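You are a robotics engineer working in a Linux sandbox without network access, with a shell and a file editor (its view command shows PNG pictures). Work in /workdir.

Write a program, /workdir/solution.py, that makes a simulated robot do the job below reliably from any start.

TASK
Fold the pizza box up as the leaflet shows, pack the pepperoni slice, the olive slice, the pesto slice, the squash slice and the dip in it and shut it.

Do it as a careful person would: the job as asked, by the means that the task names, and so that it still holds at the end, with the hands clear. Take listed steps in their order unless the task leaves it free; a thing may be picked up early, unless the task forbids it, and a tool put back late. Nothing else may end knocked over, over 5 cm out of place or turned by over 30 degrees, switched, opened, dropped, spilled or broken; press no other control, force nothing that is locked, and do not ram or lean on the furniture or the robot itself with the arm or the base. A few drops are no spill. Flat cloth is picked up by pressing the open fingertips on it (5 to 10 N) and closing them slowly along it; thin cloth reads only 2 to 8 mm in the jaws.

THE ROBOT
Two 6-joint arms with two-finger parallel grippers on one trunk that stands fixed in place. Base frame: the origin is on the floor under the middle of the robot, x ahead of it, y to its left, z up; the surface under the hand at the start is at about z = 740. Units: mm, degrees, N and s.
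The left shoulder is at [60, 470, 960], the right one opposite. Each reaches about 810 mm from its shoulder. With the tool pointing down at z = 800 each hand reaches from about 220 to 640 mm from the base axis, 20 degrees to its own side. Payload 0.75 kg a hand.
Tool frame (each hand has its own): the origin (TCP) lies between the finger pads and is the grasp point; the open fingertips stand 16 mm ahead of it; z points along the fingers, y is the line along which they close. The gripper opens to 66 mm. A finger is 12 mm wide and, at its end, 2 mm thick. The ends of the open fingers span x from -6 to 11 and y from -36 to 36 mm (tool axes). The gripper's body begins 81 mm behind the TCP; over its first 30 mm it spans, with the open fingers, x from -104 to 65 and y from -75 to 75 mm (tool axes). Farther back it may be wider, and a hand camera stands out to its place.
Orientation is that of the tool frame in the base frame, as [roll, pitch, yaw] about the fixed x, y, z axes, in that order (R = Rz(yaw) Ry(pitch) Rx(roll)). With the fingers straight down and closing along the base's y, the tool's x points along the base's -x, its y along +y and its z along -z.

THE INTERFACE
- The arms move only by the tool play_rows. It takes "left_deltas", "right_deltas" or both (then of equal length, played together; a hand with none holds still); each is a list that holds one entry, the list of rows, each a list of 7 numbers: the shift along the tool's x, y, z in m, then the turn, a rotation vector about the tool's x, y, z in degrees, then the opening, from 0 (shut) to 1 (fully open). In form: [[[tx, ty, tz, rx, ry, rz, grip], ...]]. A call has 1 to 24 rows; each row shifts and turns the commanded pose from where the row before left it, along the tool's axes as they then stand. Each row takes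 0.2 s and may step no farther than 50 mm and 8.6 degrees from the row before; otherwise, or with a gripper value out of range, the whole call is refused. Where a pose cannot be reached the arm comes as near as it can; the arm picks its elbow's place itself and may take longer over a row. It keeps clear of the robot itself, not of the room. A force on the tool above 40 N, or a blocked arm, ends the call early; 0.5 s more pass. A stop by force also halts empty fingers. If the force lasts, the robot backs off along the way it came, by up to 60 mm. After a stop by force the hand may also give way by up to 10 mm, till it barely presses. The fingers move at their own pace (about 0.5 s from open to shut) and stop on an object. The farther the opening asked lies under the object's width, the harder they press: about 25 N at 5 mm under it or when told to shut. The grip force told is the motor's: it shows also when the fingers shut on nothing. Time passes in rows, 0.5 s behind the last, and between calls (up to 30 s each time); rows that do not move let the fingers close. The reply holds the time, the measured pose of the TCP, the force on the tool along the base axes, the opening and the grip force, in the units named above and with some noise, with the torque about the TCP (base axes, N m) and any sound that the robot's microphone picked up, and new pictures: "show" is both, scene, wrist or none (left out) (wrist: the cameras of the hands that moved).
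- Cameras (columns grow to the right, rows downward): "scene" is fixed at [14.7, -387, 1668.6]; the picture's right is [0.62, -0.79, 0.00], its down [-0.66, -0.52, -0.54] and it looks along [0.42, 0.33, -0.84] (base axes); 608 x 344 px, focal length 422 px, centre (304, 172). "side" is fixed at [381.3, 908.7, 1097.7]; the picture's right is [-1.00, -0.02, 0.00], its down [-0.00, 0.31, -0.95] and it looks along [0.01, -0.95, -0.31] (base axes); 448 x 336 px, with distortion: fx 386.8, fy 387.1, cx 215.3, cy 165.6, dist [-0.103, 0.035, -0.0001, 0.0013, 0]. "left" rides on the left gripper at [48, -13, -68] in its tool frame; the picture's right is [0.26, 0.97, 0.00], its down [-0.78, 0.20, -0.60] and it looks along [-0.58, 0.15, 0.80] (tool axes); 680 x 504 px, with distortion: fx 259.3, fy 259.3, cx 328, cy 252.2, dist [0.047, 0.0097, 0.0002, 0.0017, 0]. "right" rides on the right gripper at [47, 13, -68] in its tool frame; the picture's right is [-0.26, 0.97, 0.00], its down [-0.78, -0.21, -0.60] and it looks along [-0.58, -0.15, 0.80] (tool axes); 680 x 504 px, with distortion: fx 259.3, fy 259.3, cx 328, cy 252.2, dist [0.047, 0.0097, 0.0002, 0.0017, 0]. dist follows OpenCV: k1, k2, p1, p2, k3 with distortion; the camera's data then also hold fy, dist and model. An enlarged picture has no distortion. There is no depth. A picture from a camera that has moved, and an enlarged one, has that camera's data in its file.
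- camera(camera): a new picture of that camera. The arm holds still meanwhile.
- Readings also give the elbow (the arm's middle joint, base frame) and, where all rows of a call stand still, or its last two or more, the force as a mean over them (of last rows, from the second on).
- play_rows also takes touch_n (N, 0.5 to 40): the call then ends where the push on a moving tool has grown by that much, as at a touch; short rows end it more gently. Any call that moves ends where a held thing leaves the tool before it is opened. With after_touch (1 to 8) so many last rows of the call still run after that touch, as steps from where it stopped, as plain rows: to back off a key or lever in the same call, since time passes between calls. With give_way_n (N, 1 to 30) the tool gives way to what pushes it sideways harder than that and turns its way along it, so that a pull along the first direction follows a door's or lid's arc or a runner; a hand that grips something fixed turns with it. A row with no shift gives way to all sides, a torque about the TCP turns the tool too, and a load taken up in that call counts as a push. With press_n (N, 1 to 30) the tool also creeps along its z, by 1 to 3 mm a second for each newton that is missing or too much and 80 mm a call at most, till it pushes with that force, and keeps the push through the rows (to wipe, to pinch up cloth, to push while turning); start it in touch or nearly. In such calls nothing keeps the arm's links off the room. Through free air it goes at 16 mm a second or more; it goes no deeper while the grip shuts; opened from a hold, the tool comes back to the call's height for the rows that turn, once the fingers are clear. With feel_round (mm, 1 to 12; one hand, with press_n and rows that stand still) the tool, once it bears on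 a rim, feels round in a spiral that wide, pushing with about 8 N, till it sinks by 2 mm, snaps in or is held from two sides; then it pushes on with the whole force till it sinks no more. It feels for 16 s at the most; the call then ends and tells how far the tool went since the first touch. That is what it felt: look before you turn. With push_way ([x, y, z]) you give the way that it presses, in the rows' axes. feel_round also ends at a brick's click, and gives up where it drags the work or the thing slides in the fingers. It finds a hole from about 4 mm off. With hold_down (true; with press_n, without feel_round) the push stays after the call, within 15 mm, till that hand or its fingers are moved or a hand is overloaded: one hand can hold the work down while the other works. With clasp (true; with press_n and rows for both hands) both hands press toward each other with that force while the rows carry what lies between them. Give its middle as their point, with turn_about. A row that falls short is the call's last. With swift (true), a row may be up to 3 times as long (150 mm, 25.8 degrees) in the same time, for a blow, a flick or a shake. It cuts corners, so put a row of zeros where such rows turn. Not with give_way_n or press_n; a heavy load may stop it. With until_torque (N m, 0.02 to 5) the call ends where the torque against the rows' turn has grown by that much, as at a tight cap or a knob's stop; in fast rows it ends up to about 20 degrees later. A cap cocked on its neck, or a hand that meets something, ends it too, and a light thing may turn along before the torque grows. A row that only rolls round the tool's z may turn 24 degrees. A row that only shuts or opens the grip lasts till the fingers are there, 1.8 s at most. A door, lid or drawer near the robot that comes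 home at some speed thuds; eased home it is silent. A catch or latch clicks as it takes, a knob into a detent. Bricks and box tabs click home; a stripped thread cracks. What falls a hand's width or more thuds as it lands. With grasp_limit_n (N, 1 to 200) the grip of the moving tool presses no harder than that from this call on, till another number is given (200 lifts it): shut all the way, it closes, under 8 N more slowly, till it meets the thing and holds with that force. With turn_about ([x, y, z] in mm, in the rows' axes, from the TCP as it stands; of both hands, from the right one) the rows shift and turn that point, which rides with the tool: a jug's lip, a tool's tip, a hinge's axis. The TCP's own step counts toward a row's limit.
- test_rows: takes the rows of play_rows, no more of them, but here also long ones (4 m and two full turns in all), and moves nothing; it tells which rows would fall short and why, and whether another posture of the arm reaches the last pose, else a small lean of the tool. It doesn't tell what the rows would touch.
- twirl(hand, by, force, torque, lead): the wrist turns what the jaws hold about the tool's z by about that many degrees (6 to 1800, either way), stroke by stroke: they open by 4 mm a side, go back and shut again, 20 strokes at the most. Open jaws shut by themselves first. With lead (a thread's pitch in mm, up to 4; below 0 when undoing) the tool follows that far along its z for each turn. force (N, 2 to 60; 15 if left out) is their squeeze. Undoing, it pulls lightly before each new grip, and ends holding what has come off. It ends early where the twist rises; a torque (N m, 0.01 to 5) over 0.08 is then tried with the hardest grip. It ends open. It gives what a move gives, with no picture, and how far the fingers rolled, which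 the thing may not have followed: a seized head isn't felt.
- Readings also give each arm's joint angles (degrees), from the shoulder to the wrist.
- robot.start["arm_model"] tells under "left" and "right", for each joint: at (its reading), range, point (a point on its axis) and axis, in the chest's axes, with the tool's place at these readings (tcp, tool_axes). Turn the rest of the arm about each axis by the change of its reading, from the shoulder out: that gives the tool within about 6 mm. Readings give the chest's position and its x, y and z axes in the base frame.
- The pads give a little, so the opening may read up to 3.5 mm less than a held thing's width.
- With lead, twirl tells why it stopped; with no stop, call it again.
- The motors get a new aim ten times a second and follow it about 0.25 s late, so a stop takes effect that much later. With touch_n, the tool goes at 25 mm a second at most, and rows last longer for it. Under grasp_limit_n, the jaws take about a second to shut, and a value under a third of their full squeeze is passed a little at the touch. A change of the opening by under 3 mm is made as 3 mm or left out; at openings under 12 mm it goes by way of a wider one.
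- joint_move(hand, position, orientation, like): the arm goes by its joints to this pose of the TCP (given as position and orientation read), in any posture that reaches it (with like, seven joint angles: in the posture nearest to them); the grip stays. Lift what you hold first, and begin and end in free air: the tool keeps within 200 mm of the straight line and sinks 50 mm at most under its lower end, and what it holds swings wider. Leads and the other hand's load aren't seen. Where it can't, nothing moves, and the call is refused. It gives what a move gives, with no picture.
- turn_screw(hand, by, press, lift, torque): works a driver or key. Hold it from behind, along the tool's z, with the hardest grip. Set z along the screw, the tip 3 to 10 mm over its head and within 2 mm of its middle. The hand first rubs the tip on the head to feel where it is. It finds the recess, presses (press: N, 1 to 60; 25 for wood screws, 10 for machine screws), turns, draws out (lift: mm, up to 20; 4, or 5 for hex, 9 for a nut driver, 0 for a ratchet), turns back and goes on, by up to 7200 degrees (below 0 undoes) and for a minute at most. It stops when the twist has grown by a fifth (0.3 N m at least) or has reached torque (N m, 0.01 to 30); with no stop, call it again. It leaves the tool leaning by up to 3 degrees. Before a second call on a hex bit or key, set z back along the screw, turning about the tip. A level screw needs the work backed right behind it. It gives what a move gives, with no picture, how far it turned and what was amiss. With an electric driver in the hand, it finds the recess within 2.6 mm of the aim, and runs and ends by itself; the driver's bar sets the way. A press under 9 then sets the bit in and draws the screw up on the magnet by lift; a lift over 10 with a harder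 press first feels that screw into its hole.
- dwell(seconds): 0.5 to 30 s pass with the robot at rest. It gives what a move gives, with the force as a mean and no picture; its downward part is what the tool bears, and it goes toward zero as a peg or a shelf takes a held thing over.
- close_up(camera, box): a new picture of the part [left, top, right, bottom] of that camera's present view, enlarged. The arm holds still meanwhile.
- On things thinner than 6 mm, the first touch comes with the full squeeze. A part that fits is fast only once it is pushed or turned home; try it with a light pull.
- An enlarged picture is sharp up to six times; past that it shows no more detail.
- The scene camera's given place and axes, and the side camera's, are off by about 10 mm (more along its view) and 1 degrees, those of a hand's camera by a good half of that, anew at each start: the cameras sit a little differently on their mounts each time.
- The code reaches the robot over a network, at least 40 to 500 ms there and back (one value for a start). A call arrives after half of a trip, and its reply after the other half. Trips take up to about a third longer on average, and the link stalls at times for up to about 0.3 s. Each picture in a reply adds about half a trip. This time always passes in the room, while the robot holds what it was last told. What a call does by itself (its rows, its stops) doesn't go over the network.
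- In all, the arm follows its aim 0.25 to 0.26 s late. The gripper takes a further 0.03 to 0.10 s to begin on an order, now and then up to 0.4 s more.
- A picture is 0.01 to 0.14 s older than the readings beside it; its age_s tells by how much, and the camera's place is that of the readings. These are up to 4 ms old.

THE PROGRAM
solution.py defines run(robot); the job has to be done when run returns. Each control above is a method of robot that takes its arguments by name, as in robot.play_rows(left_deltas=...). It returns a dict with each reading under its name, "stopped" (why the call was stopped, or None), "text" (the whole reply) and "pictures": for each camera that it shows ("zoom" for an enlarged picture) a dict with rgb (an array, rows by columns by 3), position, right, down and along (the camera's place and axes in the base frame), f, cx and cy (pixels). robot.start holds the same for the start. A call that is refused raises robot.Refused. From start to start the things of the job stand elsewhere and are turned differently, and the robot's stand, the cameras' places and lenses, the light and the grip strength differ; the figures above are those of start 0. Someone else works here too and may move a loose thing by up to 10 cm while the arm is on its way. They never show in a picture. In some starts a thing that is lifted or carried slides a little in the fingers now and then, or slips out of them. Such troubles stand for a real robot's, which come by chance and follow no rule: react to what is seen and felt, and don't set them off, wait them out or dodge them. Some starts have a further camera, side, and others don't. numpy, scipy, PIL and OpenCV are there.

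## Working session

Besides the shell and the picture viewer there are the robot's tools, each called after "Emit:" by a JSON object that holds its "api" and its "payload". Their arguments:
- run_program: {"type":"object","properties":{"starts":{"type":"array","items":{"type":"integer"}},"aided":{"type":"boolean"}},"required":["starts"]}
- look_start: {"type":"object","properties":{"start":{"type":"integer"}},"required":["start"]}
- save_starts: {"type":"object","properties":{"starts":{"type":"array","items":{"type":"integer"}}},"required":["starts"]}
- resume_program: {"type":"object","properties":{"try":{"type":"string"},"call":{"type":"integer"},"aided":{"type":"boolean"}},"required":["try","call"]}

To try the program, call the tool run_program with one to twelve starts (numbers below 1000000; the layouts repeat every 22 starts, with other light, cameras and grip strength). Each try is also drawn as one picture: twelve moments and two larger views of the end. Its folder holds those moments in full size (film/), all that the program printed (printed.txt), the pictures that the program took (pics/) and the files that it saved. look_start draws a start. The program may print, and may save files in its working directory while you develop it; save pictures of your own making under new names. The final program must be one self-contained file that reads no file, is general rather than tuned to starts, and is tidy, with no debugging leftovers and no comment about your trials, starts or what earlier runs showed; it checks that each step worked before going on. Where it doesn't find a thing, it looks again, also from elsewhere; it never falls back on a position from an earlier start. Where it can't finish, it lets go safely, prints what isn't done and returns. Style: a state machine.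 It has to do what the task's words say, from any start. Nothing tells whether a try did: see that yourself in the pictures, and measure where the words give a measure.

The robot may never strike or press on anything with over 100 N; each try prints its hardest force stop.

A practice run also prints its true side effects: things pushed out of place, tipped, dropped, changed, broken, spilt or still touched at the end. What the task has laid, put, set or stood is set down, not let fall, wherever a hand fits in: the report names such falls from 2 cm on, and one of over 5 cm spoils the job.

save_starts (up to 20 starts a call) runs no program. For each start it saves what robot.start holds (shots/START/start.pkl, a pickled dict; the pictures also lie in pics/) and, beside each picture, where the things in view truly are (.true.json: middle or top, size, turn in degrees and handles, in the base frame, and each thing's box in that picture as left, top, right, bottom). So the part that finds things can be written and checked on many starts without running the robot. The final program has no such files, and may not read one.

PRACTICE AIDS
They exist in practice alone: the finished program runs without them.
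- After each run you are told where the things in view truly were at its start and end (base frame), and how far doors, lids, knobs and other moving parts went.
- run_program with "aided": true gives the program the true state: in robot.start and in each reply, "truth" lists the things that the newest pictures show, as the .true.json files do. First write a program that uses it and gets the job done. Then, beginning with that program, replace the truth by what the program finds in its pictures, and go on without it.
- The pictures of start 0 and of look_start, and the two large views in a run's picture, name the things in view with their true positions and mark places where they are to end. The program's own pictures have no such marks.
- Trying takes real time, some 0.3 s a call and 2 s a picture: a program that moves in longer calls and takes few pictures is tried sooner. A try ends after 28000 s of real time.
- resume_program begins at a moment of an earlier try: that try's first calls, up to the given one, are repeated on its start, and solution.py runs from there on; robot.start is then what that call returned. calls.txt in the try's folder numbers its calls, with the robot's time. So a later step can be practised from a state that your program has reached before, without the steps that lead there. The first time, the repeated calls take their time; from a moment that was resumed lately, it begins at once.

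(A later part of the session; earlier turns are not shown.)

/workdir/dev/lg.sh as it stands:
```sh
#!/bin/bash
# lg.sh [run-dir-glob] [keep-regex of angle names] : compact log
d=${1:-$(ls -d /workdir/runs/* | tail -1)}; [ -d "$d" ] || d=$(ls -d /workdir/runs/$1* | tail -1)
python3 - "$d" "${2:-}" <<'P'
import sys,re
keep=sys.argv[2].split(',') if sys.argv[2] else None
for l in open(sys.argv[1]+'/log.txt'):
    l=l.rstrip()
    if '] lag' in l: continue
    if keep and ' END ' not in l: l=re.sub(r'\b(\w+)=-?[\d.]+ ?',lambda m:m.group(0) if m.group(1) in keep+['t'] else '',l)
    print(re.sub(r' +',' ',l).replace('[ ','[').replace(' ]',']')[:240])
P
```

Emit:
{"api": "run_program", "payload": {"starts": [0,3,14,5], "aided": true}}

```text
start 0: the program ran to its end; ended at 440 s after 239 calls; force stops 1, the hardest at 43 N; side effects: pizza is still touched; picture: runs/057_start0/film.png
truly, at the start (base frame, mm): pizza box middle [361.0, 43.0, 741.0], turned -17.0 degrees; pepperoni slice middle [360.0, -287.0, 759.0], turned -95.0 degrees; pizza box inside top [362.0, 44.0, 742.0], turned -17.0 degrees; olive slice middle [356.0, -377.0, 759.0], turned -94.0 degrees; pesto slice middle [468.0, -291.0, 759.0], turned -90.0 degrees; squash slice middle [464.0, -381.0, 759.0], turned -94.0 degrees; dip middle [568.0, -341.0, 760.0], turned -93.0 degrees; serving board middle [463.0, -336.0, 745.0], turned -93.0 degrees; pizza box left side middle [250.0, 78.0, 741.0], turned to 0.0 degrees (shut 90.0, open 0.0); pizza box front wall middle [325.0, -73.0, 741.0], turned to -0.0 degrees (shut 90.0, open 0.0); pizza box left front ear middle [214.0, -39.0, 741.0], turned to -0.0 degrees (shut 90.0, open 0.0); pizza box wall top middle [317.0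, -99.0, 741.0], turned to -0.0 degrees (shut 90.0, open 0.0); pizza box inner wall middle [309.0, -126.0, 741.0], turned to 0.0 degrees (shut 90.0, open 0.0); pizza box right side middle [473.0, 8.0, 741.0], turned to 0.0 degrees (shut 90.0, open 0.0); pizza box left back ear middle [286.0, 193.0, 741.0], turned to 0.0 degrees (shut 90.0, open 0.0); pizza box right front ear middle [436.0, -108.0, 741.0], turned to -0.0 degrees (shut 90.0, open 0.0)
truly, at the end (base frame, mm): pizza box middle [381.0, 74.0, 741.0], turned 1.0 degrees; pepperoni slice middle [360.0, -287.0, 759.0], turned -95.0 degrees; pizza box inside top [381.0, 75.0, 742.0], turned 1.0 degrees; olive slice middle [356.0, -377.0, 759.0], turned -94.0 degrees; pesto slice middle [468.0, -291.0, 759.0], turned -90.0 degrees; squash slice middle [464.0, -381.0, 759.0], turned -94.0 degrees; dip middle [568.0, -341.0, 760.0], turned -93.0 degrees; pizza box inner wall middle [383.0, -103.0, 746.0], turned to 11.5 degrees (shut 90.0, open 0.0); pizza box wall top middle [383.0, -76.0, 741.0], turned to 0.2 degrees (shut 90.0, open 0.0); pizza box back wall middle [379.0, 195.0, 741.0], turned to 0.0 degrees (shut 90.0, open 0.0); pizza box front wall middle [382.0, -47.0, 741.0], turned to -0.0 degrees (shut 90.0, open 0.0); pizza box right back ear middle [450.0, 170.0, 772.0], turned to 84.4 degrees (shut 90.0, open 0.0); pizza box left back ear middle [308.0, 167.0, 772.0], turned to 85.4 degrees (shut 90.0, open 0.0); pizza box right side middle [478.0, 75.0, 766.0], turned to 75.8 degrees (shut 90.0, open 0.0); pizza box left side middle [283.0, 72.0, 766.0], turned to 75.4 degrees (shut 90.0, open 0.0); pizza box right front ear middle [451.0, -17.0, 773.0], turned to 91.3 degrees (shut 90.0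, open 0.0)
truly, parts that move: pizza box left side turns from 90 (shut) to 0 (open) degrees: 0 at the start, 0 to 137.3 on the way, 75.4 at the end; pizza box front wall turns from 90 (shut) to 0 (open) degrees: -0 at the start, -0.1 to 0.1 on the way, -0 at the end; pizza box left front ear turns from 90 (shut) to 0 (open) degrees: -0 at the start, -3.2 to 167.2 on the way, 89.5 at the end; pizza box wall top turns from 90 (shut) to 0 (open) degrees: -0 at the start, -0 to 12 on the way, 0.2 at the end; pizza box inner wall turns from 90 (shut) to 0 (open) degrees: 0 at the start, 0 to 32.9 on the way, 11.5 at the end; pizza box right side turns from 90 (shut) to 0 (open) degrees: 0 at the start, 0 to 136 on the way, 75.8 at the end; pizza box left back ear turns from 90 (shut) to 0 (open) degrees: 0 at the start, -3.2 to 168.5 on the way, 85.4 at the end; pizza box right front ear turns from 90 (shut) to 0 (open) degrees: -0 at the start, -1.3 to 169.2 on the way, 91.3 at the end
EXC front wall Trouble('a move was cut short: stopped in row 7 (right hand): the force on the tool passed its limit at 43 N (the readings are from after the stop); the commanded pose is now the measured one')
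calls 239 ns=75.4 nfe=89.5 iw=11.5 fs=75.8 nbe=85.4 ffe=91.3 fbe=84.4

start 3: the program ran to its end; ended at 99 s after 42 calls; force stops 0; side effects: none; picture: runs/057_start3/film.png
truly, at the start (base frame, mm): pizza box middle [412.0, 37.0, 741.0], turned 38.0 degrees; pepperoni slice middle [337.0, -290.0, 759.0], turned -86.0 degrees; pizza box inside top [411.0, 38.0, 742.0], turned 38.0 degrees; olive slice middle [347.0, -379.0, 759.0], turned -85.0 degrees; pesto slice middle [445.0, -279.0, 759.0], turned -81.0 degrees; squash slice middle [454.0, -368.0, 759.0], turned -85.0 degrees; dip middle [551.0, -313.0, 760.0], turned -84.0 degrees; serving board middle [446.0, -324.0, 745.0], turned -84.0 degrees; pizza box left side middle [321.0, -36.0, 741.0], turned to 0.0 degrees (shut 90.0, open 0.0); pizza box back wall middle [337.0, 132.0, 741.0], turned to -0.0 degrees (shut 90.0, open 0.0); pizza box left back ear middle [246.0, 59.0, 741.0], turned to 0.0 degrees (shut 90.0, open 0.0); pizza box front wall middle [487.0, -58.0, 741.0], turned to -0.0 degrees (shut 90.0, open 0.0); pizza box left front ear middle [397.0, -131.0, 741.0], turned to -0.0 degrees (shut 90.0, open 0.0); pizza box right side middle [504.0, 109.0, 741.0], turned to 0.0 degrees (shut 90.0, open 0.0); pizza box wall top middle [505.0, -80.0, 741.0], turned to -0.0 degrees (shut 90.0, open 0.0); pizza box right back ear middle [429.0, 203.0, 741.0], turned to 0.0 degrees (shut 90.0, open 0.0)
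truly, at the end (base frame, mm): pizza box middle [438.0, 45.0, 741.0], turned 25.0 degrees; pepperoni slice middle [337.0, -290.0, 759.0], turned -86.0 degrees; pizza box inside top [437.0, 46.0, 742.0], turned 25.0 degrees; olive slice middle [347.0, -379.0, 759.0], turned -85.0 degrees; pesto slice middle [445.0, -279.0, 759.0], turned -81.0 degrees; squash slice middle [454.0, -368.0, 759.0], turned -85.0 degrees; dip middle [551.0, -313.0, 760.0], turned -84.0 degrees; pizza box back wall middle [387.0, 154.0, 741.0], turned to 0.0 degrees (shut 90.0, open 0.0); pizza box right back ear middle [492.0, 203.0, 741.0], turned to 0.0 degrees (shut 90.0, open 0.0); pizza box right side middle [544.0, 94.0, 741.0], turned to 0.1 degrees (shut 90.0, open 0.0); pizza box left back ear middle [282.0, 104.0, 741.0], turned to 0.1 degrees (shut 90.0, open 0.0); pizza box left side middle [332.0, -5.0, 741.0], turned to 0.0 degrees (shut 90.0, open 0.0); pizza box lid middle [337.0, 260.0, 741.0], turned to -0.0 degrees (shut 90.0, open 0.0); pizza box right lid wing middle [433.0, 309.0, 741.0], turned to 0.0 degrees (shut 90.0, open 0.0); pizza box front wall middle [489.0, -65.0, 741.0], turned to 0.0 degrees (shut 90.0, open 0.0); serving board middle [446.0, -324.0, 745.0], turned -84.0 degrees
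truly, parts that move: pizza box left side turns from 90 (shut) to 0 (open) degrees: 0 at the start, 0 to 0 on the way, 0 at the end; pizza box back wall turns from 90 (shut) to 0 (open) degrees: -0 at the start, -0 to -0 on the way, 0 at the end; pizza box left back ear turns from 90 (shut) to 0 (open) degrees: 0 at the start, 0 to 0.1 on the way, 0.1 at the end; pizza box front wall turns from 90 (shut) to 0 (open) degrees: -0 at the start, -0 to -0 on the way, 0 at the end; pizza box left front ear turns from 90 (shut) to 0 (open) degrees: -0 at the start, -0 to -0 on the way, -0 at the end; pizza box right side turns from 90 (shut) to 0 (open) degrees: 0 at the start, 0 to 0.1 on the way, 0.1 at the end; pizza box wall top turns from 90 (shut) to 0 (open) degrees: -0 at the start, -0 to -0 on the way, -0 at the end; pizza box right back ear turns from 90 (shut) to 0 (open) degrees: 0 at the start, 0 to 0 on the way, 0 at the end
EXC near side Trouble('the box is not where it was')
calls 42

start 14: the program ran to its end; ended at 386 s after 193 calls; force stops 0; side effects: pizza is still touched; picture: runs/057_start14/film.png
truly, at the start (base frame, mm): pizza box middle [472.0, 38.0, 741.0], turned 8.0 degrees; pepperoni slice middle [344.0, -254.0, 759.0], turned -100.0 degrees; pizza box inside top [472.0, 40.0, 742.0], turned 8.0 degrees; olive slice middle [332.0, -343.0, 759.0], turned -99.0 degrees; pesto slice middle [451.0, -268.0, 759.0], turned -95.0 degrees; squash slice middle [439.0, -357.0, 759.0], turned -99.0 degrees; dip middle [546.0, -327.0, 760.0], turned -98.0 degrees; serving board middle [442.0, -312.0, 745.0], turned -98.0 degrees; pizza box left side middle [356.0, 23.0, 741.0], turned to 0.0 degrees (shut 90.0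, open 0.0); pizza box left front ear middle [373.0, -98.0, 741.0], turned to -0.0 degrees (shut 90.0, open 0.0); pizza box left back ear middle [341.0, 142.0, 741.0], turned to 0.0 degrees (shut 90.0, open 0.0); pizza box front wall middle [488.0, -82.0, 741.0], turned to -0.0 degrees (shut 90.0, open 0.0); pizza box wall top middle [492.0, -109.0, 741.0], turned to -0.0 degrees (shut 90.0, open 0.0); pizza box inner wall middle [495.0, -137.0, 741.0], turned to 0.0 degrees (shut 90.0, open 0.0); pizza box back wall middle [456.0, 158.0, 741.0], turned to -0.0 degrees (shut 90.0, open 0.0); pizza box left lid wing middle [334.0, 263.0, 741.0], turned to 0.0 degrees (shut 90.0, open 0.0)
truly, at the end (base frame, mm): pizza box middle [362.0, 62.0, 741.0], turned 5.0 degrees; pepperoni slice middle [344.0, -254.0, 759.0], turned -100.0 degrees; pizza box inside top [362.0, 64.0, 742.0], turned 5.0 degrees; olive slice middle [332.0, -343.0, 759.0], turned -99.0 degrees; pesto slice middle [451.0, -268.0, 759.0], turned -95.0 degrees; squash slice middle [439.0, -357.0, 759.0], turned -99.0 degrees; dip middle [546.0, -327.0, 760.0], turned -98.0 degrees; pizza box front wall middle [373.0, -58.0, 741.0], turned to 0.0 degrees (shut 90.0, open 0.0); pizza box left back ear middle [280.0, 158.0, 773.0], turned to 69.4 degrees (shut 90.0, open 0.0); pizza box wall top middle [375.0, -86.0, 741.0], turned to 0.0 degrees (shut 90.0, open 0.0); pizza box right side middle [459.0, 71.0, 766.0], turned to 77.6 degrees (shut 90.0, open 0.0); pizza box left side middle [264.0, 54.0, 765.0], turned to 72.4 degrees (shut 90.0, open 0.0); pizza box right front ear middle [470.0, -51.0, 766.0], turned to -1.1 degrees (shut 90.0, open 0.0); pizza box left front ear middle [274.0,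 -68.0, 765.0], turned to -0.7 degrees (shut 90.0, open 0.0); pizza box inner wall middle [377.0, -114.0, 741.0], turned to -0.0 degrees (shut 90.0, open 0.0); pizza box back wall middle [352.0, 183.0, 741.0], turned to 0.0 degrees (shut 90.0, open 0.0)
truly, parts that move: pizza box left side turns from 90 (shut) to 0 (open) degrees: 0 at the start, 0 to 138.8 on the way, 72.4 at the end; pizza box left front ear turns from 90 (shut) to 0 (open) degrees: -0 at the start, -6.1 to -0 on the way, -0.7 at the end; pizza box left back ear turns from 90 (shut) to 0 (open) degrees: 0 at the start, -6 to 138.2 on the way, 69.4 at the end; pizza box front wall turns from 90 (shut) to 0 (open) degrees: -0 at the start, -0 to 0.1 on the way, 0 at the end; pizza box wall top turns from 90 (shut) to 0 (open) degrees: -0 at the start, -0 to -0 on the way, 0 at the end; pizza box inner wall turns from 90 (shut) to 0 (open) degrees: 0 at the start, 0 to 0 on the way, -0 at the end; pizza box back wall turns from 90 (shut) to 0 (open) degrees: -0 at the start, -0 to 0.1 on the way, 0 at the end; pizza box left lid wing turns from 90 (shut) to 0 (open) degrees: 0 at the start, 0 to 0 on the way, 0 at the end
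EXC near back ear Trouble('the box is not where it was')
calls 193 ns=72.4 nfe=-0.7 nbe=69.4 fbe=86.2 fs=77.6 ffe=-1.1

start 5: the program ran to its end; ended at 1039 s after 558 calls; force stops 1, the hardest at 40 N; side effects: pizza roll is still touched; pizza lid is still touched; pizza pesto does not stay where it was left; pizza pepperoni does not stay where it was left; picture: runs/057_start5/film.png
truly, at the start (base frame, mm): pizza box middle [408.0, 18.0, 741.0], turned -8.0 degrees; pepperoni slice middle [353.0, -253.0, 759.0], turned -100.0 degrees; pizza box inside top [409.0, 19.0, 742.0], turned -8.0 degrees; olive slice middle [340.0, -342.0, 759.0], turned -99.0 degrees; pesto slice middle [460.0, -268.0, 759.0], turned -95.0 degrees; squash slice middle [447.0, -357.0, 759.0], turned -99.0 degrees; dip middle [555.0, -326.0, 760.0], turned -98.0 degrees; pizza box left side middle [293.0, 34.0, 741.0], turned to 0.0 degrees (shut 90.0, open 0.0); pizza box front wall middle [392.0, -102.0, 741.0], turned to -0.0 degrees (shut 90.0, open 0.0); pizza box left front ear middle [277.0, -87.0, 741.0], turned to -0.0 degrees (shut 90.0, open 0.0); pizza box wall top middle [388.0, -130.0, 741.0], turned to -0.0 degrees (shut 90.0, open 0.0); serving board middle [451.0, -312.0, 745.0], turned -98.0 degrees; pizza box back wall middle [425.0, 138.0, 741.0], turned to -0.0 degrees (shut 90.0, open 0.0); pizza box left back ear middle [309.0, 153.0, 741.0], turned to 0.0 degrees (shut 90.0, open 0.0); pizza box inner wall middle [385.0, -157.0, 741.0], turned to 0.0 degrees (shut 90.0, open 0.0); pizza box right side middle [524.0, 2.0, 741.0], turned to 0.0 degrees (shut 90.0, open 0.0)
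truly, at the end (base frame, mm): pizza box middle [416.0, -72.0, 755.0], turned 0.0 degrees; pepperoni slice middle [376.0, -16.0, 773.0], turned -90.0 degrees; pizza box inside top [416.0, -71.0, 756.0], turned 0.0 degrees; olive slice middle [380.0, -132.0, 756.0], turned -85.0 degrees; pesto slice middle [460.0, -17.0, 773.0], turned -93.0 degrees; squash slice middle [457.0, -128.0, 757.0], turned -85.0 degrees; dip middle [417.0, -73.0, 766.0], turned 173.0 degrees; pizza box wall top middle [417.0, -171.0, 792.0], turned to 90.2 degrees (shut 90.0, open 0.0); pizza box front wall middle [417.0, -171.0, 766.0], turned to 89.9 degrees (shut 90.0, open 0.0); pizza box inner wall middle [417.0, -165.0, 767.0], turned to 89.0 degrees (shut 90.0, open 0.0); pizza box lid middle [416.0, -53.0, 879.0], turned to 39.0 degrees (shut 90.0, open 0.0); pizza box lid flap middle [417.0, -139.0, 931.0], turned to 70.1 degrees (shut 90.0, open 0.0); pizza box left front ear middle [355.0, -168.0, 767.0], turned to 89.6 degrees (shut 90.0, open 0.0); pizza box right front ear middle [479.0, -167.0, 767.0], turned to 89.9 degrees (shut 90.0, open 0.0); pizza box left lid wing middle [328.0, -70.0, 867.0], turned to 87.0 degrees (shut 90.0, open 0.0); pizza box right lid wing middle [507.0, -69.0, 867.0], turned to 80.9 degrees (shut 90.0, open 0.0)
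truly, parts that move: pizza box left side turns from 90 (shut) to 0 (open) degrees: 0 at the start, 0 to 139.3 on the way, 89.2 at the end; pizza box front wall turns from 90 (shut) to 0 (open) degrees: -0 at the start, -0.1 to 90.6 on the way, 89.9 at the end; pizza box left front ear turns from 90 (shut) to 0 (open) degrees: -0 at the start, -7.1 to 167.1 on the way, 89.6 at the end; pizza box wall top turns from 90 (shut) to 0 (open) degrees: -0 at the start, -0 to 90.3 on the way, 90.2 at the end; pizza box back wall turns from 90 (shut) to 0 (open) degrees: -0 at the start, -0.1 to 26.6 on the way, 26.2 at the end; pizza box left back ear turns from 90 (shut) to 0 (open) degrees: 0 at the start, -7.1 to 166.6 on the way, 84.8 at the end; pizza box inner wall turns from 90 (shut) to 0 (open) degrees: 0 at the start, 0 to 109.3 on the way, 89 at the end; pizza box right side turns from 90 (shut) to 0 (open) degrees: 0 at the start, 0 to 137.1 on the way, 89.2 at the end
EXC shut Trouble('a move was cut short: stopped in row 9 (left hand): the force on the tool passed its limit at 40 N (the readings are from after the stop); the commanded pose is now the measured one')
calls 558 ns=89.2 fw=90 nfe=89.7 wt=90.2 bw=26.2 nbe=84.8 iw=89 fs=89.2 ffe=89.9 ng=87 lid=39 fbe=85.9 fg=80.9 lf=70.1
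```

```bash
cd /workdir; dev/lg.sh runs/057_start3 | cut -c1-200; echo; grep -h "STATE\|END" runs/057_start5/log.txt | cut -c1-100 | awk 'NR%2==0' | head -30
```

```text
[0] STATE survey t=0
[30] [np.int64(6), np.int64(6)] [-0.5 -0.7 1. 0.2 -0.2 -0.5] [-1.4 -0.5 0.5 4.8 -1.1 -0.2]
[30] END survey True ([412.0, 37.0], 38.0, 0)
[30] STATE board t=65
[32] board 1.8987219417892816 [447.5 -320. 740.] 6.999999999999999
[32] END board True ([412.0, 37.0], 38.0, 0)
[32] STATE near side t=73
[35] see l 95 154 [412.3 41.9] 38.9 | T ([412.0, 37.0], 38.0, 0)
[37] hold [386.1 73.1 745.1] miss [-1.1 0.1 1.] gap 65.8 0.1 F [2. -5. 16.] |
[42] see l 12 164 [420.6 81.9] 2.8 | T ([438.0, 45.0], 25.0, 0)
[42] [('run', 1574), ('fold_flap', 1245), ('drag', 1194), ('see', 1116)] Trouble('the box is not where it was')

[30] END survey True  ([408.0, 18.0], -8.0, 0)
[32] END board True  ([408.0, 18.0], -8.0, 0)
[76] END near side True  ([426.0, 70.0], -3.0, 0)
[127] END far side True  ([391.0, 74.0], 0.0, 0)
[149] END far back ear True  ([390.0, 73.0], 0.0, 0)
[167] END near back ear True  ([390.0, 73.0], 0.0, 0)
[169] END swap True  ([390.0, 73.0], 0.0, 0)
[190] END far front ear True  ([390.0, 73.0], 0.0, 0)
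[208] END near front ear True  ([390.0, 73.0], 0.0, 0)
[233] END front wall True  ([389.0, 74.0], 0.0, 0)
[276] END inner wall True ns=89.3 fw=89.4 nfe=89.6 wt=90.3 nbe=85.4 iw=88.9 fs=89.3 ffe=89.6 fbe=85.
[316] END near wing True  ([416.0, -69.0], -2.0, 0)
[370] END far wing True  ([396.0, -63.0], 4.0, 0)
[411] END lid flap True  ([404.0, -65.0], 3.0, 0)
[430] END back wall True ns=89.2 fw=89.4 nfe=89.6 wt=90.2 nbe=89.4 iw=89 fs=89.2 ffe=89.6 ng=87 lid=
[448] END pepperoni slice True  ([405.0, -67.0], 2.0, 0)
[467] END olive slice True  ([405.0, -67.0], 2.0, 0)
[487] END pesto slice True  ([405.0, -67.0], 2.0, 0)
[505] END squash slice True  ([405.0, -67.0], 2.0, 0)
[531] END room for the dip True  ([406.0, -66.0], 2.0, 0)
[548] END dip True  ([406.0, -66.0], 2.0, 0)
```

```bash
cd /workdir; dev/lg.sh runs/057_start14 ns,fs,nbe,fbe | cut -c1-170 | tail -n +5 | grep -v "scan\|ear2\|hold"
```

```text
[32] board 2.0113244176013807 [437.5 -312.5 740.] -9.0
[32] END board True ([472.0, 38.0], 8.0, 0)
[32] STATE near side t=72
[35] see l 148 157 [471.2 39.9] 7.2 | T ([472.0, 38.0], 8.0, 0)
[41] see l 141 157 [426.7 64.7] 6.3 | T ([428.0, 63.0], 7.0, 0)
[47] see l 147 157 [427.1 70.9] 5.8 | T ([428.0, 69.0], 6.0, 0)
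[53] see l 152 158 [426.1 73.1] 4.9 | T ([427.0, 71.0], 5.0, 0)
[59] see l 157 158 [426. 72.5] 3.9 | T ([427.0, 71.0], 4.0, 0)
[63] END near side False ([426.0, 70.0], 4.0, 0)
[63] STATE near side t=124
[66] see l 117 121 [424.6 70.2] 3.1 ns=-1 nbe=-2 | T ([426.0, 70.0], 4.0, 0)
[70] pinch10 o [49.9 -1.2 0.2] i [-0. -1.2 1.2] miss [2.4 -1.2 -0.] gap 49.9 9.9 F [5. -6. 8.] | ns=0.8
[73] pinch10 o [37.5 -1.3 29.9] i [-5. -0.9 1.6] miss [-0.4 -1.1 -0.2] gap 51.0 7.7 F [-5. 8. 25.] | ns=38.1
[77] see l 115 117 [432.9 69.2] 3.7 ns=14 nbe=-4 | T ([435.0, 69.0], 4.0, 0) ns=14.7
[82] see l 90 114 [432.6 67.7] 3.9 ns=15 nbe=-4 | T ([434.0, 68.0], 4.0, 0) ns=14.7
[85] over 139 o [-26.5 1.9 24.2] i [-90.3 1.5 41.2] miss [-0.6 1.7 1.6] gap 66.0 0.1 F [-7. 3. 6.] | ns=138.8 nbe=-6
[88] see l 110 136 [433.1 67.7] 3.4 ns=82 nbe=-0 | T ([434.0, 67.0], 4.0, 0) ns=81.8 nbe=-0.8
[90] END near side True ([434.0, 68.0], 4.0, 0)
[90] STATE far side t=187
[94] see l 129 136 [433.1 69.5] 3.5 ns=82 nbe=1 | T ([434.0, 68.0], 4.0, 0) ns=81.8 nbe=-0.8
[100] see l 108 143 [400.5 67.5] 2.1 ns=82 nbe=1 | T ([402.0, 65.0], 3.0, 0) ns=81.6 nbe=-0.8
[103] see l 98 99 [400.9 65.2] 2.3 ns=82 nbe=1 fs=-0 fbe=-1 | T ([402.0, 65.0], 3.0, 0) ns=81.6 nbe=-0.8
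[109] pinch10 o [48.8 3. -0.6] i [-10.6 3. 0.5] miss [0.2 3. -0.8] gap 59.4 9.3 F [-15. 11. 22.] | ns=81.6 nbe=-0.8 fs=1.6
[112] pinch10 o [27.7 1.4 24.2] i [-9.9 1.5 1.6] miss [-3.7 1.5 -3.1] gap 43.9 0.1 F [6. -7. 5.] | ns=81.5 nbe=-0.8 fs=4.7
[116] see l 100 102 [395.6 65.1] 2.7 ns=82 nbe=1 fs=5 fbe=-2 | T ([396.0, 65.0], 3.0, 0) ns=81.5 nbe=-0.8 fs=4.7
[122] pinch12 o [48.3 2.8 -0.3] i [-11.8 2.7 0.7] miss [0.2 2.8 -0.6] gap 60.1 10.8 F [-14. 13. 22.] | ns=81.5 nbe=-0.8 fs=6.6
[125] pinch12 o [29.8 3.3 25.7] i [-9.2 3. 1.7] miss [-0.7 3.1 -2.3] gap 45.8 0.1 F [8. -9. 8.] | ns=81.2 nbe=-0.8 fs=5.1
[129] see l 96 98 [380.3 65.1] 3.1 ns=82 nbe=1 fs=6 fbe=-2 | T ([380.0, 65.0], 3.0, 0) ns=81.2 nbe=-0.8 fs=5.1
[135] pinch8 o [48.9 2.8 -0.] i [-9. 2.5 0.9] miss [0.4 2.6 -0.3] gap 57.9 9.0 F [-15. 13. 24.] | ns=81.2 nbe=-0.8 fs=6.8
[138] pinch8 o [31.7 1.2 27.3] i [-8.4 0.9 2.6] miss [0.1 1. -1.] gap 47.1 2.8 F [8. -8. 9.] | ns=81 nbe=-0.8 fs=35.1
[142] see l 98 99 [367.2 65.7] 3.2 ns=82 nbe=1 fs=14 fbe=-4 | T ([367.0, 65.0], 4.0, 0) ns=81 nbe=-0.8 fs=14.2
[147] see l 88 98 [366. 66.] 3.2 ns=82 nbe=1 fs=14 fbe=-3 | T ([367.0, 65.0], 4.0, 0) ns=81 fs=14.2
[150] over 140 o [-27.9 0. 25.1] i [-91.6 0.6 42.4] miss [-1.9 0.3 2.7] gap 66.0 0.2 F [8. -3. -0.] | ns=81 fs=134.5
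[153] see l 81 93 [362.8 62.7] 4.4 ns=82 nbe=1 fs=79 fbe=3 | T ([364.0, 64.0], 5.0, 0) ns=81 fs=79.3
[156] over 137 o [-26.9 -1.9 26.6] i [-90.7 -1.1 43.4] miss [-1. -1.5 3.9] gap 66.0 0.0 F [11. -5. -0.] | ns=81 fbe=-2.9 fs=137.1 
[159] see l 83 95 [362.6 62.5] 4.5 ns=82 nbe=1 fs=81 fbe=0 | T ([363.0, 64.0], 5.0, 0) ns=81 fbe=-1.1 fs=81.6 
[161] END far side True ([363.0, 64.0], 5.0, 0)
[161] STATE far back ear t=337
[167] see l 66 110 [361.8 63.2] 4.4 ns=82 nbe=1 fs=82 fbe=0 | T ([363.0, 63.0], 5.0, 0) ns=81 fbe=-1.1 fs=81.6 
[168] ear1 o [12. 42.5 8.8] i [-52.6 42.3 22.4] miss [1. 0.4 0.7] gap 66.0 0.0 F [0. 1. 4.] | ns=81 fbe=-1.1 fs=81.6 
[169] ear1 o [-14. 38.4 9.6] i [-78.6 38. 23.] miss [3.2 -0.2 1.5] gap 66.0 0.0 F [11. -4. -7.] | ns=81 fbe=24.8 fs=81.6 
[170] ear1 o [-31.1 27.2 9.3] i [-95.8 27.1 22.7] miss [1.5 0.2 1.1] gap 66.0 0.0 F [11. -5. -8.] | ns=81 fbe=57.6 fs=81.7 
[171] ear1 o [-42.6 6.6 11.1] i [-107.3 7. 24.3] miss [-1.1 -1.9 2.8] gap 66.0 0.0 F [-7. 5. 4.] | ns=81 nbe=-0.8 fbe=90.8 fs=81.7 
[172] ear1 o [-38.6 -12.7 9.8] i [-103.2 -12.9 22.8] miss [1.8 -0.1 1.4] gap 65.9 0.0 F [-10. 8. 4.] | ns=81 fbe=119.3 fs=81 
[175] see l 73 117 [360.7 63.8] 4.3 ns=82 nbe=1 fs=80 fbe=64 | T ([363.0, 63.0], 5.0, 0) ns=81 fbe=59.3 fs=80.8 
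[180] ear o [3.2 -35.7 21.8] i [-10.6 -35.8 21.8] miss [2.6 2.2 -0.2] gap 13.8 0.2 F [-10. 6. 3.] | ns=81 fbe=166.8 fs=81.8 
[183] see l 74 117 [360.5 63.8] 4.3 ns=82 nbe=1 fs=77 fbe=82 | T ([362.0, 63.0], 5.0, 0) ns=81 fbe=86.2 fs=77.6 
[183] END far back ear True ([362.0, 63.0], 5.0, 0)
[183] STATE near back ear t=372
[185] see l 35 116 [359.9 60.9] 4.3 ns=82 nbe=1 fs=76 fbe=83 | T ([362.0, 62.0], 5.0, 0) ns=81 nbe=-0.8 fs=77.6 
[186] ear1 o [9.1 -40.6 11.1] i [-55.5 -40.7 24.9] miss [-1.4 1.5 3.1] gap 66.0 0.1 F [2. -1. 5.] | ns=81 nbe=-0.8 fs=77.6 
[187] ear1 o [-16.2 -37.4 10.3] i [-80.8 -37.4 23.8] miss [1.4 0.9 2.2] gap 66.0 0.1 F [-8. 6. 4.] | ns=81.1 nbe=31.4 fs=77.6 
[188] ear1 o [-32.9 -24.8 9.9] i [-97.4 -25. 23.8] miss [-0. 1.8 2.] gap 66.0 0.0 F [-7. 7. 3.] | ns=81.6 nbe=64.5 fbe=86.2 fs=77.6 
[189] ear1 o [-43.3 -7.1 9.6] i [-107.8 -7.8 23.5] miss [-1.7 1.1 1.7] gap 66.0 0.1 F [-7. 8. 2.] | ns=81.6 nbe=93.1 fbe=86.2 fs=77.6 
[190] ear1 o [-39.9 14.6 9.2] i [-104.4 14.7 23.1] miss [0.6 2. 1.3] gap 66.0 0.2 F [-6. 8. 2.] | ns=78 nbe=138.2 fbe=86.2 fs=77.6 
[193] see l 34 117 [359.2 60.6] 4.1 ns=82 nbe=1 fs=76 fbe=83 | T ([362.0, 62.0], 5.0, 0) ns=72.4 nbe=69.4 fs=77.6 
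[193] [('run', 1574), ('fold_ear', 1286), ('look', 1278), ('see', 1116)] Trouble('the box is not where it was')
```

```bash
cd /workdir; dev/lg.sh runs/057_start5 bw,lid,fg,ng,lf | cut -c1-190 | awk '/STATE shut/{p=1} p'; echo; dev/lg.sh runs/057_start0 iw,wt,fw | cut -c1-190 | awk '/STATE front wall/{p=1} p'; for s in 0 5; do echo; dev/lg.sh runs/057_start$s ns,fs,iw,fg,ng,lf | grep "STATE\|pinch\|over " | sed -E 's/miss \[[^]]*\]//; s/F \[[^]]*\]//' | awk '/STATE/{n=$3" "$4; next} {print n": "$0}' | awk '{l=$0; sub(/\|.*/,"",l); k=$1=="near"&&$2~/side/?"ns":$1=="far"&&$2~/side/?"fs":$1=="front"?"iw":$1=="near"?"ng":$1=="far"?"fg":"lf"; match($0,k"=[-0-9.]+"); print l, substr($0,RSTART,RLENGTH)}' | cut -c1-130; done
```

```text
[548] STATE shut t=1017
[550] see r 78 83 [405.6 -69.2] 2.4 ng=87 fg=82 lf=71 bw=26 lid=0 | T ([406.0, -66.0], 2.0, 0) lf=70.2
[552] see l 249 276 [405.3 -65.7] 2.5 ng=87 fg=83 lf=71 bw=26 lid=-1 | T ([406.0, -66.0], 2.0, 0) ng=87 lf=70.2
[554] anchor [408.7 -156.1 795.8] miss [-0.4 -0.3 -1.2] gap 63.8 0.2 F [-1. 0. 16.] | lf=70.2
[554] ([406.0, -66.0], 2.0, 0)
[556] under o [201.1 -0.8 65.3] i [198.4 -0.8 68.] miss [0.4 -0.8 -0.1] gap 3.8 0.0 F [-7. 3. 5.] | ng=87 lid=-1.2 fg=81.5 lf=70.1
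[557] upright o [-16. 4.2 203.6] i [-18.7 4.2 206.3] miss [-1.6 4.2 -0.1] gap 3.8 0.0 F [-8. 8. 1.] | ng=87 lid=7.6 fg=81.5 lf=70.1
[558] TEXT ['stops so far: 1, the hardest at 40 N', 'stopped in row 9 (left hand): the force on the tool passed its limit at 40 N (the readings are from after the stop); the commanded pose i
[558] [('run', 1574), ('shut_lid', 1473), ('move', 581), ('play', 598)] Trouble('a move was cut short: stopped in row 9 (left hand): the force on the tool passed its limit at 40 N (the readi

[224] STATE front wall t=410
[226] see r 52 52 [377.9 73.4] 0.9 | T ([381.0, 73.0], 1.0, 0) 
[229] scan o [52.8 0.6 0.9] i [-8. 1. 0.7] miss [1.5 0.8 -0.6] gap 60.8 9.0 F [-8. -14. 24.] | wt=1.5 iw=1 
[230] pinch10 o [53. -1.5 1.6] i [1.1 -1.2 1.4] miss [4.6 -1.3 0.7] gap 51.9 6.5 F [7. 10. 8.] | iw=1.2 
[232] scan o [52.9 -0.3 0.8] i [-7.2 0.1 0.6] miss [2. -0.1 -0.7] gap 60.1 9.1 F [-9. -13. 25.] | wt=2 iw=1.5 
[233] pinch10 o [37.8 0.8 32.8] i [-9. 0.9 1.] miss [-2.4 0.9 -1.] gap 56.6 9.0 F [-10. -16. 28.] | wt=12 iw=32.9 
[237] see r 51 51 [377.9 74.] 1.0 iw=12 wt=0 | T ([381.0, 74.0], 1.0, 0) iw=11.5 
[239] TEXT ['stops so far: 1, the hardest at 43 N', 'stopped in row 7 (right hand): the force on the tool passed its limit at 43 N (the readings are from after the stop); the commanded pose 
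[239] [('run', 1574), ('raise_front_wall', 1308), ('raise_front', 860), ('move', 581), ('play', 598)] Trouble('a move was cut short: stopped in row 7 (right hand): the force on the tool pass

near side: [68] pinch10 o [49.8 0.2 1.2] i [2.6 0.1 1.4]  gap 47.2 6.3   ns=1.2
near side: [71] pinch10 o [36.1 1.7 30.1] i [-6.1 1.8 1.9]  gap 50.7 8.4   ns=37.9
near side: [83] over 142 o [-27.2 1.7 22.4] i [-90.9 0.8 39.5]  gap 65.9 0.4   ns=137.3
far side: [110] pinch10 o [47.2 3.2 0.3] i [-9.7 3.3 1.2]  gap 56.9 9.9   fs=1.6
far side: [113] pinch10 o [25.5 2.3 25.6] i [-13.4 1.8 1.8]  gap 45.6 0.1   fs=3.9
far side: [123] pinch12 o [43.3 4.3 0.2] i [-5.8 4.2 1.1]  gap 49.1 9.4   fs=5.7
far side: [126] pinch12 o [27.6 3. 28.3] i [-11.7 2.7 2.2]  gap 47.2 12.0   fs=40.3
far side: [138] over 139 o [-27.8 0.5 25.9] i [-91.4 0.7 43.4]  gap 65.9 0.0   fs=136
front wall: [230] pinch10 o [53. -1.5 1.6] i [1.1 -1.2 1.4]  gap 51.9 6.5   iw=1.2
front wall: [233] pinch10 o [37.8 0.8 32.8] i [-9. 0.9 1.]  gap 56.6 9.0   iw=32.9

near side: [56] pinch10 o [44.9 -0.4 1.4] i [-0.6 -1.1 1.9]  gap 45.5 0.1   
near side: [59] pinch10 o [39.5 -0. 30.3] i [-8.8 0.3 1.9]  gap 56.0 8.4   ns=38.3
near side: [71] over 142 o [-28.3 2.8 24.] i [-92. 1.9 41.4]  gap 66.0 0.1   ns=139.3
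far side: [100] pinch10 o [47.8 4. -0.2] i [-10.1 3.8 0.9]  gap 57.9 10.3   fs=1.2
far side: [103] pinch10 o [33.1 3.1 27.] i [-9. 2.2 1.8]  gap 49.1 0.0   fs=10.9
far side: [116] over 140 o [-27.5 -0.1 24.4] i [-91.3 0.3 41.4]  gap 66.0 1.1   fs=133.6
far side: [122] over 137 o [-26.3 -1.3 26.4] i [-90.2 -0.4 43.]  gap 66.0 1.0   fs=137.1
front wall: [216] pinch10 o [48.1 -2.5 1.2] i [1. -2.7 1.3]  gap 47.1 0.3   
front wall: [219] pinch10 o [36.8 -0.5 33.3] i [-8.4 -0.7 1.6]  gap 55.2 8.2   iw=30.6
near wing: [291] pinch10 o [43.7 0.2 0.2] i [-2.1 0.3 1.]  gap 45.8 9.6   ng=1.3
near wing: [294] pinch10 o [29.9 0. 25.5] i [-7.7 0.4 1.4]  gap 44.7 9.3   ng=39.4
near wing: [306] over 156 o [-27.9 2.1 13.4] i [-91.4 1.9 31.1]  gap 65.9 0.0   ng=152.5
near wing: [311] over 170 o [-29.2 -0.6 6.1] i [-92.8 -1.1 23.2]  gap 65.8 0.0   ng=169.7
far wing: [340] pinch10 o [40.6 2.8 -1.4] i [-13.5 3. -0.5]  gap 54.1 9.2   fg=1.7
far wing: [343] pinch10 o [19. 2.4 20.1] i [-14.2 2.2 0.6]  gap 38.6 0.0   fg=5
far wing: [350] pinch12 o [41.5 3.8 -1.3] i [-12.5 3.2 -0.4]  gap 54.0 10.9   fg=6.8
far wing: [353] pinch12 o [25. 4. 22.7] i [-8.5 3.1 1.2]  gap 39.8 9.7   fg=39.2
far wing: [365] over 158 o [-29.1 0.3 12.8] i [-91.4 0.7 29.8]  gap 64.6 1.2   fg=155.8
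lid flap: [392] pinch10 o [35.3 2.1 0.1] i [-2. 2.3 0.5]  gap 37.3 0.1   
lid flap: [395] pinch10 o [36.4 0.4 25.1] i [-7.6 -0.3 0.9]  gap 50.2 7.4   lf=39.3
lid flap: [406] over 140 o [-22.4 2.1 20.3] i [-82. 2.9 48.3]  gap 65.8 0.3   lf=137.1
```

```bash
cd /workdir; ls runs/057_start5/film | tail -4; ls runs/057_start5/pics | tail -4; grep -n "^55[5-8]\|^ *55[5-8]" runs/057_start5/calls.txt | cut -c1-200; python3 - <<'P'
from PIL import Image
im=Image.open('/workdir/runs/057_start5/film.png'); print(im.size)
w,h=im.size
im.crop((0,int(h*0.55),w,h)).resize((1200,int(1200*(h*0.45)/w))).save('/tmp/m.png')
P
```

```text
08_656s.png
09_767s.png
10_898s.png
11_1039s.png
604_right.json
604_right.png
606_left.json
606_left.png
555:555 1029.9 s play_rows
556:556 1031.6 s play_rows
557:557 1036.2 s play_rows
558:558 1038.5 s play_rows
(1280, 1000)
```

View /tmp/m.png

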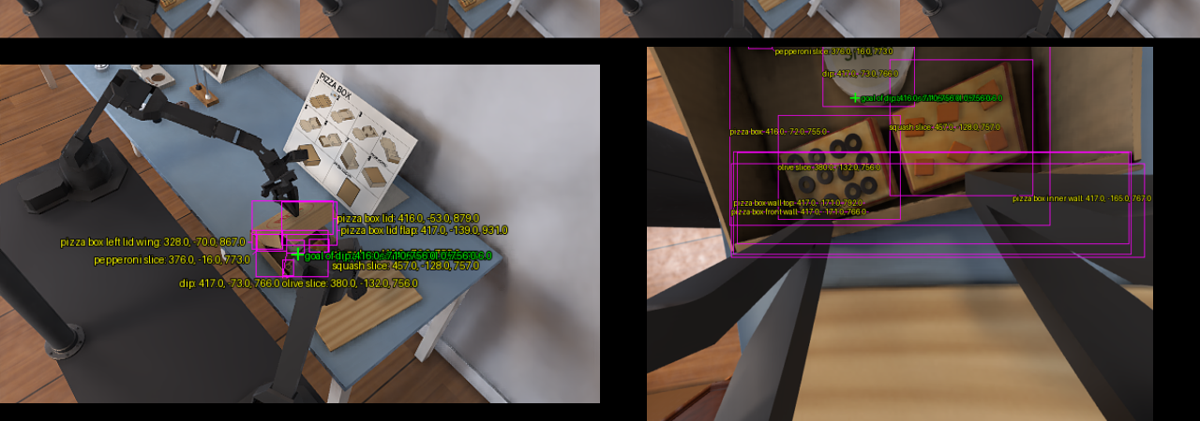

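```bash
cd /workdir; tail -4 runs/057_start0/log.txt | cut -c1-700; dev/lg.sh runs/057_start5 iw,wt,fw | cut -c1-190 | awk '/STATE front wall/{p=1} /STATE near wing/{p=0} p' | grep -v "scan\|pinch"; python3 - <<'P'
from PIL import Image
im=Image.open('/workdir/runs/057_start0/film.png'); print(im.size)
w,h=im.size
im.crop((0,int(h*0.58),w,h)).save('/tmp/m.png')
P
```

```text
[237]  see r 51 51 [377.9  74. ] 1.0 ns=76 nfe=90 nbe=89 fs=77 ffe=91 fbe=86 iw=12 wt=0 | T ([381.0, 74.0], 1.0, 0) ns=75.4 iw=11.5 fs=75.8 nbe=85.4 ffe=91.3 fbe=84.4
[239]   TEXT ['stops so far: 1, the hardest at 43 N', 'stopped in row 7 (right hand): the force on the tool passed its limit at 43 N (the readings are from after the stop); the commanded pose is now the measured one']
[239] [('run', 1574), ('raise_front_wall', 1308), ('raise_front', 860), ('move', 581), ('play', 598)] Trouble('a move was cut short: stopped in row 7 (right hand): the force on the tool passed its limit at 43 N (the readings are from after the stop); the commanded pose is now the measured one')
[239] lag [[0.09, -0.76, -0.66, 0.24, -0.05, -0.08], [0.1, 0.7, 0.35, 0.13, 0.13, 0.16]] [[0.03, -1.03, 0.02, -0.2, -0.2, 0.26], [0.04, 0.76, 0.41, 0.18, 0.15, 0.13]]
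[208] STATE front wall t=381
[210] see r 53 53 [389.6 71.6] 0.7 | T ([390.0, 73.0], 0.0, 0) 
[223] see r 73 73 [388.9 71.9] 0.8 iw=9 wt=1 | T ([389.0, 74.0], 0.0, 0) iw=9.8 
[225] front o [110.7 4.7 -0.] i [56.4 7.2 37.4] miss [10.6 5.9 1.] gap 66.0 0.4 F [-12. -15. 18.] | iw=9.8 
[226] front o [51.3 1.4 4.8] i [-2.8 1.2 42.6] miss [1.2 1.3 -1.3] gap 66.0 0.3 F [-9. -8. 3.] | fw=14.2 wt=9 iw=22.6 
[227] front o [39.1 3.9 17.6] i [-17.2 4.2 52.1] miss [5.8 4.1 -2.6] gap 66.0 0.6 F [-7. -9. 1.] | fw=32.5 wt=5 iw=15.3 
[228] front o [26.1 4.2 30.5] i [-33.6 4.4 58.5] miss [3.9 4.3 -0.9] gap 66.0 0.1 F [-9. -13. 2.] | fw=53.9 wt=1.4 iw=12.4 
[229] front o [10.2 4. 37.3] i [-52.5 4.2 57.8] miss [2.5 4.1 -0.3] gap 66.0 0.3 F [-9. -14. 1.] | fw=76.4 wt=1.4 iw=12.4 
[230] front o [0.8 4. 38.5] i [-62.9 3.8 55.9] miss [1.2 3.9 0.7] gap 66.0 0.5 F [-9. -16. 3.] | fw=90.2 wt=1.4 iw=12.4 
[233] see r 47 48 [389.2 72.4] 0.8 iw=14 wt=-1 fw=42 | T ([389.0, 74.0], 0.0, 0) fw=42 wt=1.2 iw=12.2 
[233] END front wall True ([389.0, 74.0], 0.0, 0)
[233] STATE inner wall t=423
[235] square o [-0.8 -1.6 27.7] i [-61.2 -1.8 27.6] miss [0.5 -1.7 -2.4] gap 60.5 2.6 F [18. 15. -8.] | fw=41.9 wt=1.2 iw=12.2 
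[240] see l 95 139 [388.4 74.1] 0.4 iw=14 wt=-1 fw=42 | T ([389.0, 74.0], 0.0, 0) fw=41.8 wt=1.2 iw=12.2 
[243] brace o [1.2 -0.9 6.7] i [-52.1 -0.5 0.2] miss [1.2 -0.7 -0.9] gap 53.7 7.9 F [-2. 3. 24.] | fw=41.2 wt=1.2 iw=12.1 
[245] see r 50 51 [389.2 74.7] 0.8 iw=14 wt=-1 fw=41 | T ([389.0, 75.0], 0.0, 0) fw=41.2 wt=1.2 iw=12.1 
[257] wrap o [16.8 5. 24.1] i [-7.9 5.5 25.7] miss [6.4 5.3 -2.5] gap 24.8 2.5 F [-10. -6. 3.] | fw=89.1 wt=76.1 iw=95.2 
[258] home o [4.2 3.8 25.7] i [-6.5 3.9 25.7] miss [1.8 3.8 -0.3] gap 10.7 18.5 F [-14. -18. 5.] | fw=90.5 wt=72.6 iw=99.5 
[263] see l 84 102 [388.9 75.1] -0.4 iw=108 wt=72 fw=90 | T ([390.0, 76.0], 0.0, 0) fw=90 wt=70.9 iw=109.3 
[268] press [319. -15.3 795.5] miss [-1.1 0.5 -1.3] gap 0.0 0.0 F [3. -9. 30.] | fw=90.1 wt=71.8 iw=108.4 
[269] eased o [2.4 5.8 25.3] i [-5.5 5.9 24.3] miss [1.3 5.9 -1.2] gap 7.9 20.2 F [-7. -12. 2.] | fw=90.5 wt=81.9 iw=98.6 
[270] TEXT ['heard: click, click']
[270] eased o [2.5 0.8 22.8] i [-7.2 0.9 21.6] miss [0.5 0.9 -3.8] gap 9.8 0.4 F [-8. -10. 2.] | fw=90.5 wt=88.5 iw=91.2 
[271] eased o [2.2 -0.2 24.2] i [-7.3 -0.3 24.2] miss [0.3 -0.3 -1.8] gap 9.5 0.0 F [15. 20. -5.] | fw=90.5 wt=90.3 iw=89.1 
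[276] see l 83 95 [388. 76.9] -0.1 iw=42 wt=52 fw=88 | T ([389.0, 76.0], 0.0, 0) fw=89.4 wt=90.3 iw=88.9 
[276] END inner wall True ns=89.3 fw=89.4 nfe=89.6 wt=90.3 nbe=85.4 iw=88.9 fs=89.3 ffe=89.6 fbe=85.3 ([389.0, 76.0], 0.0, 0)
(1280, 1000)
```

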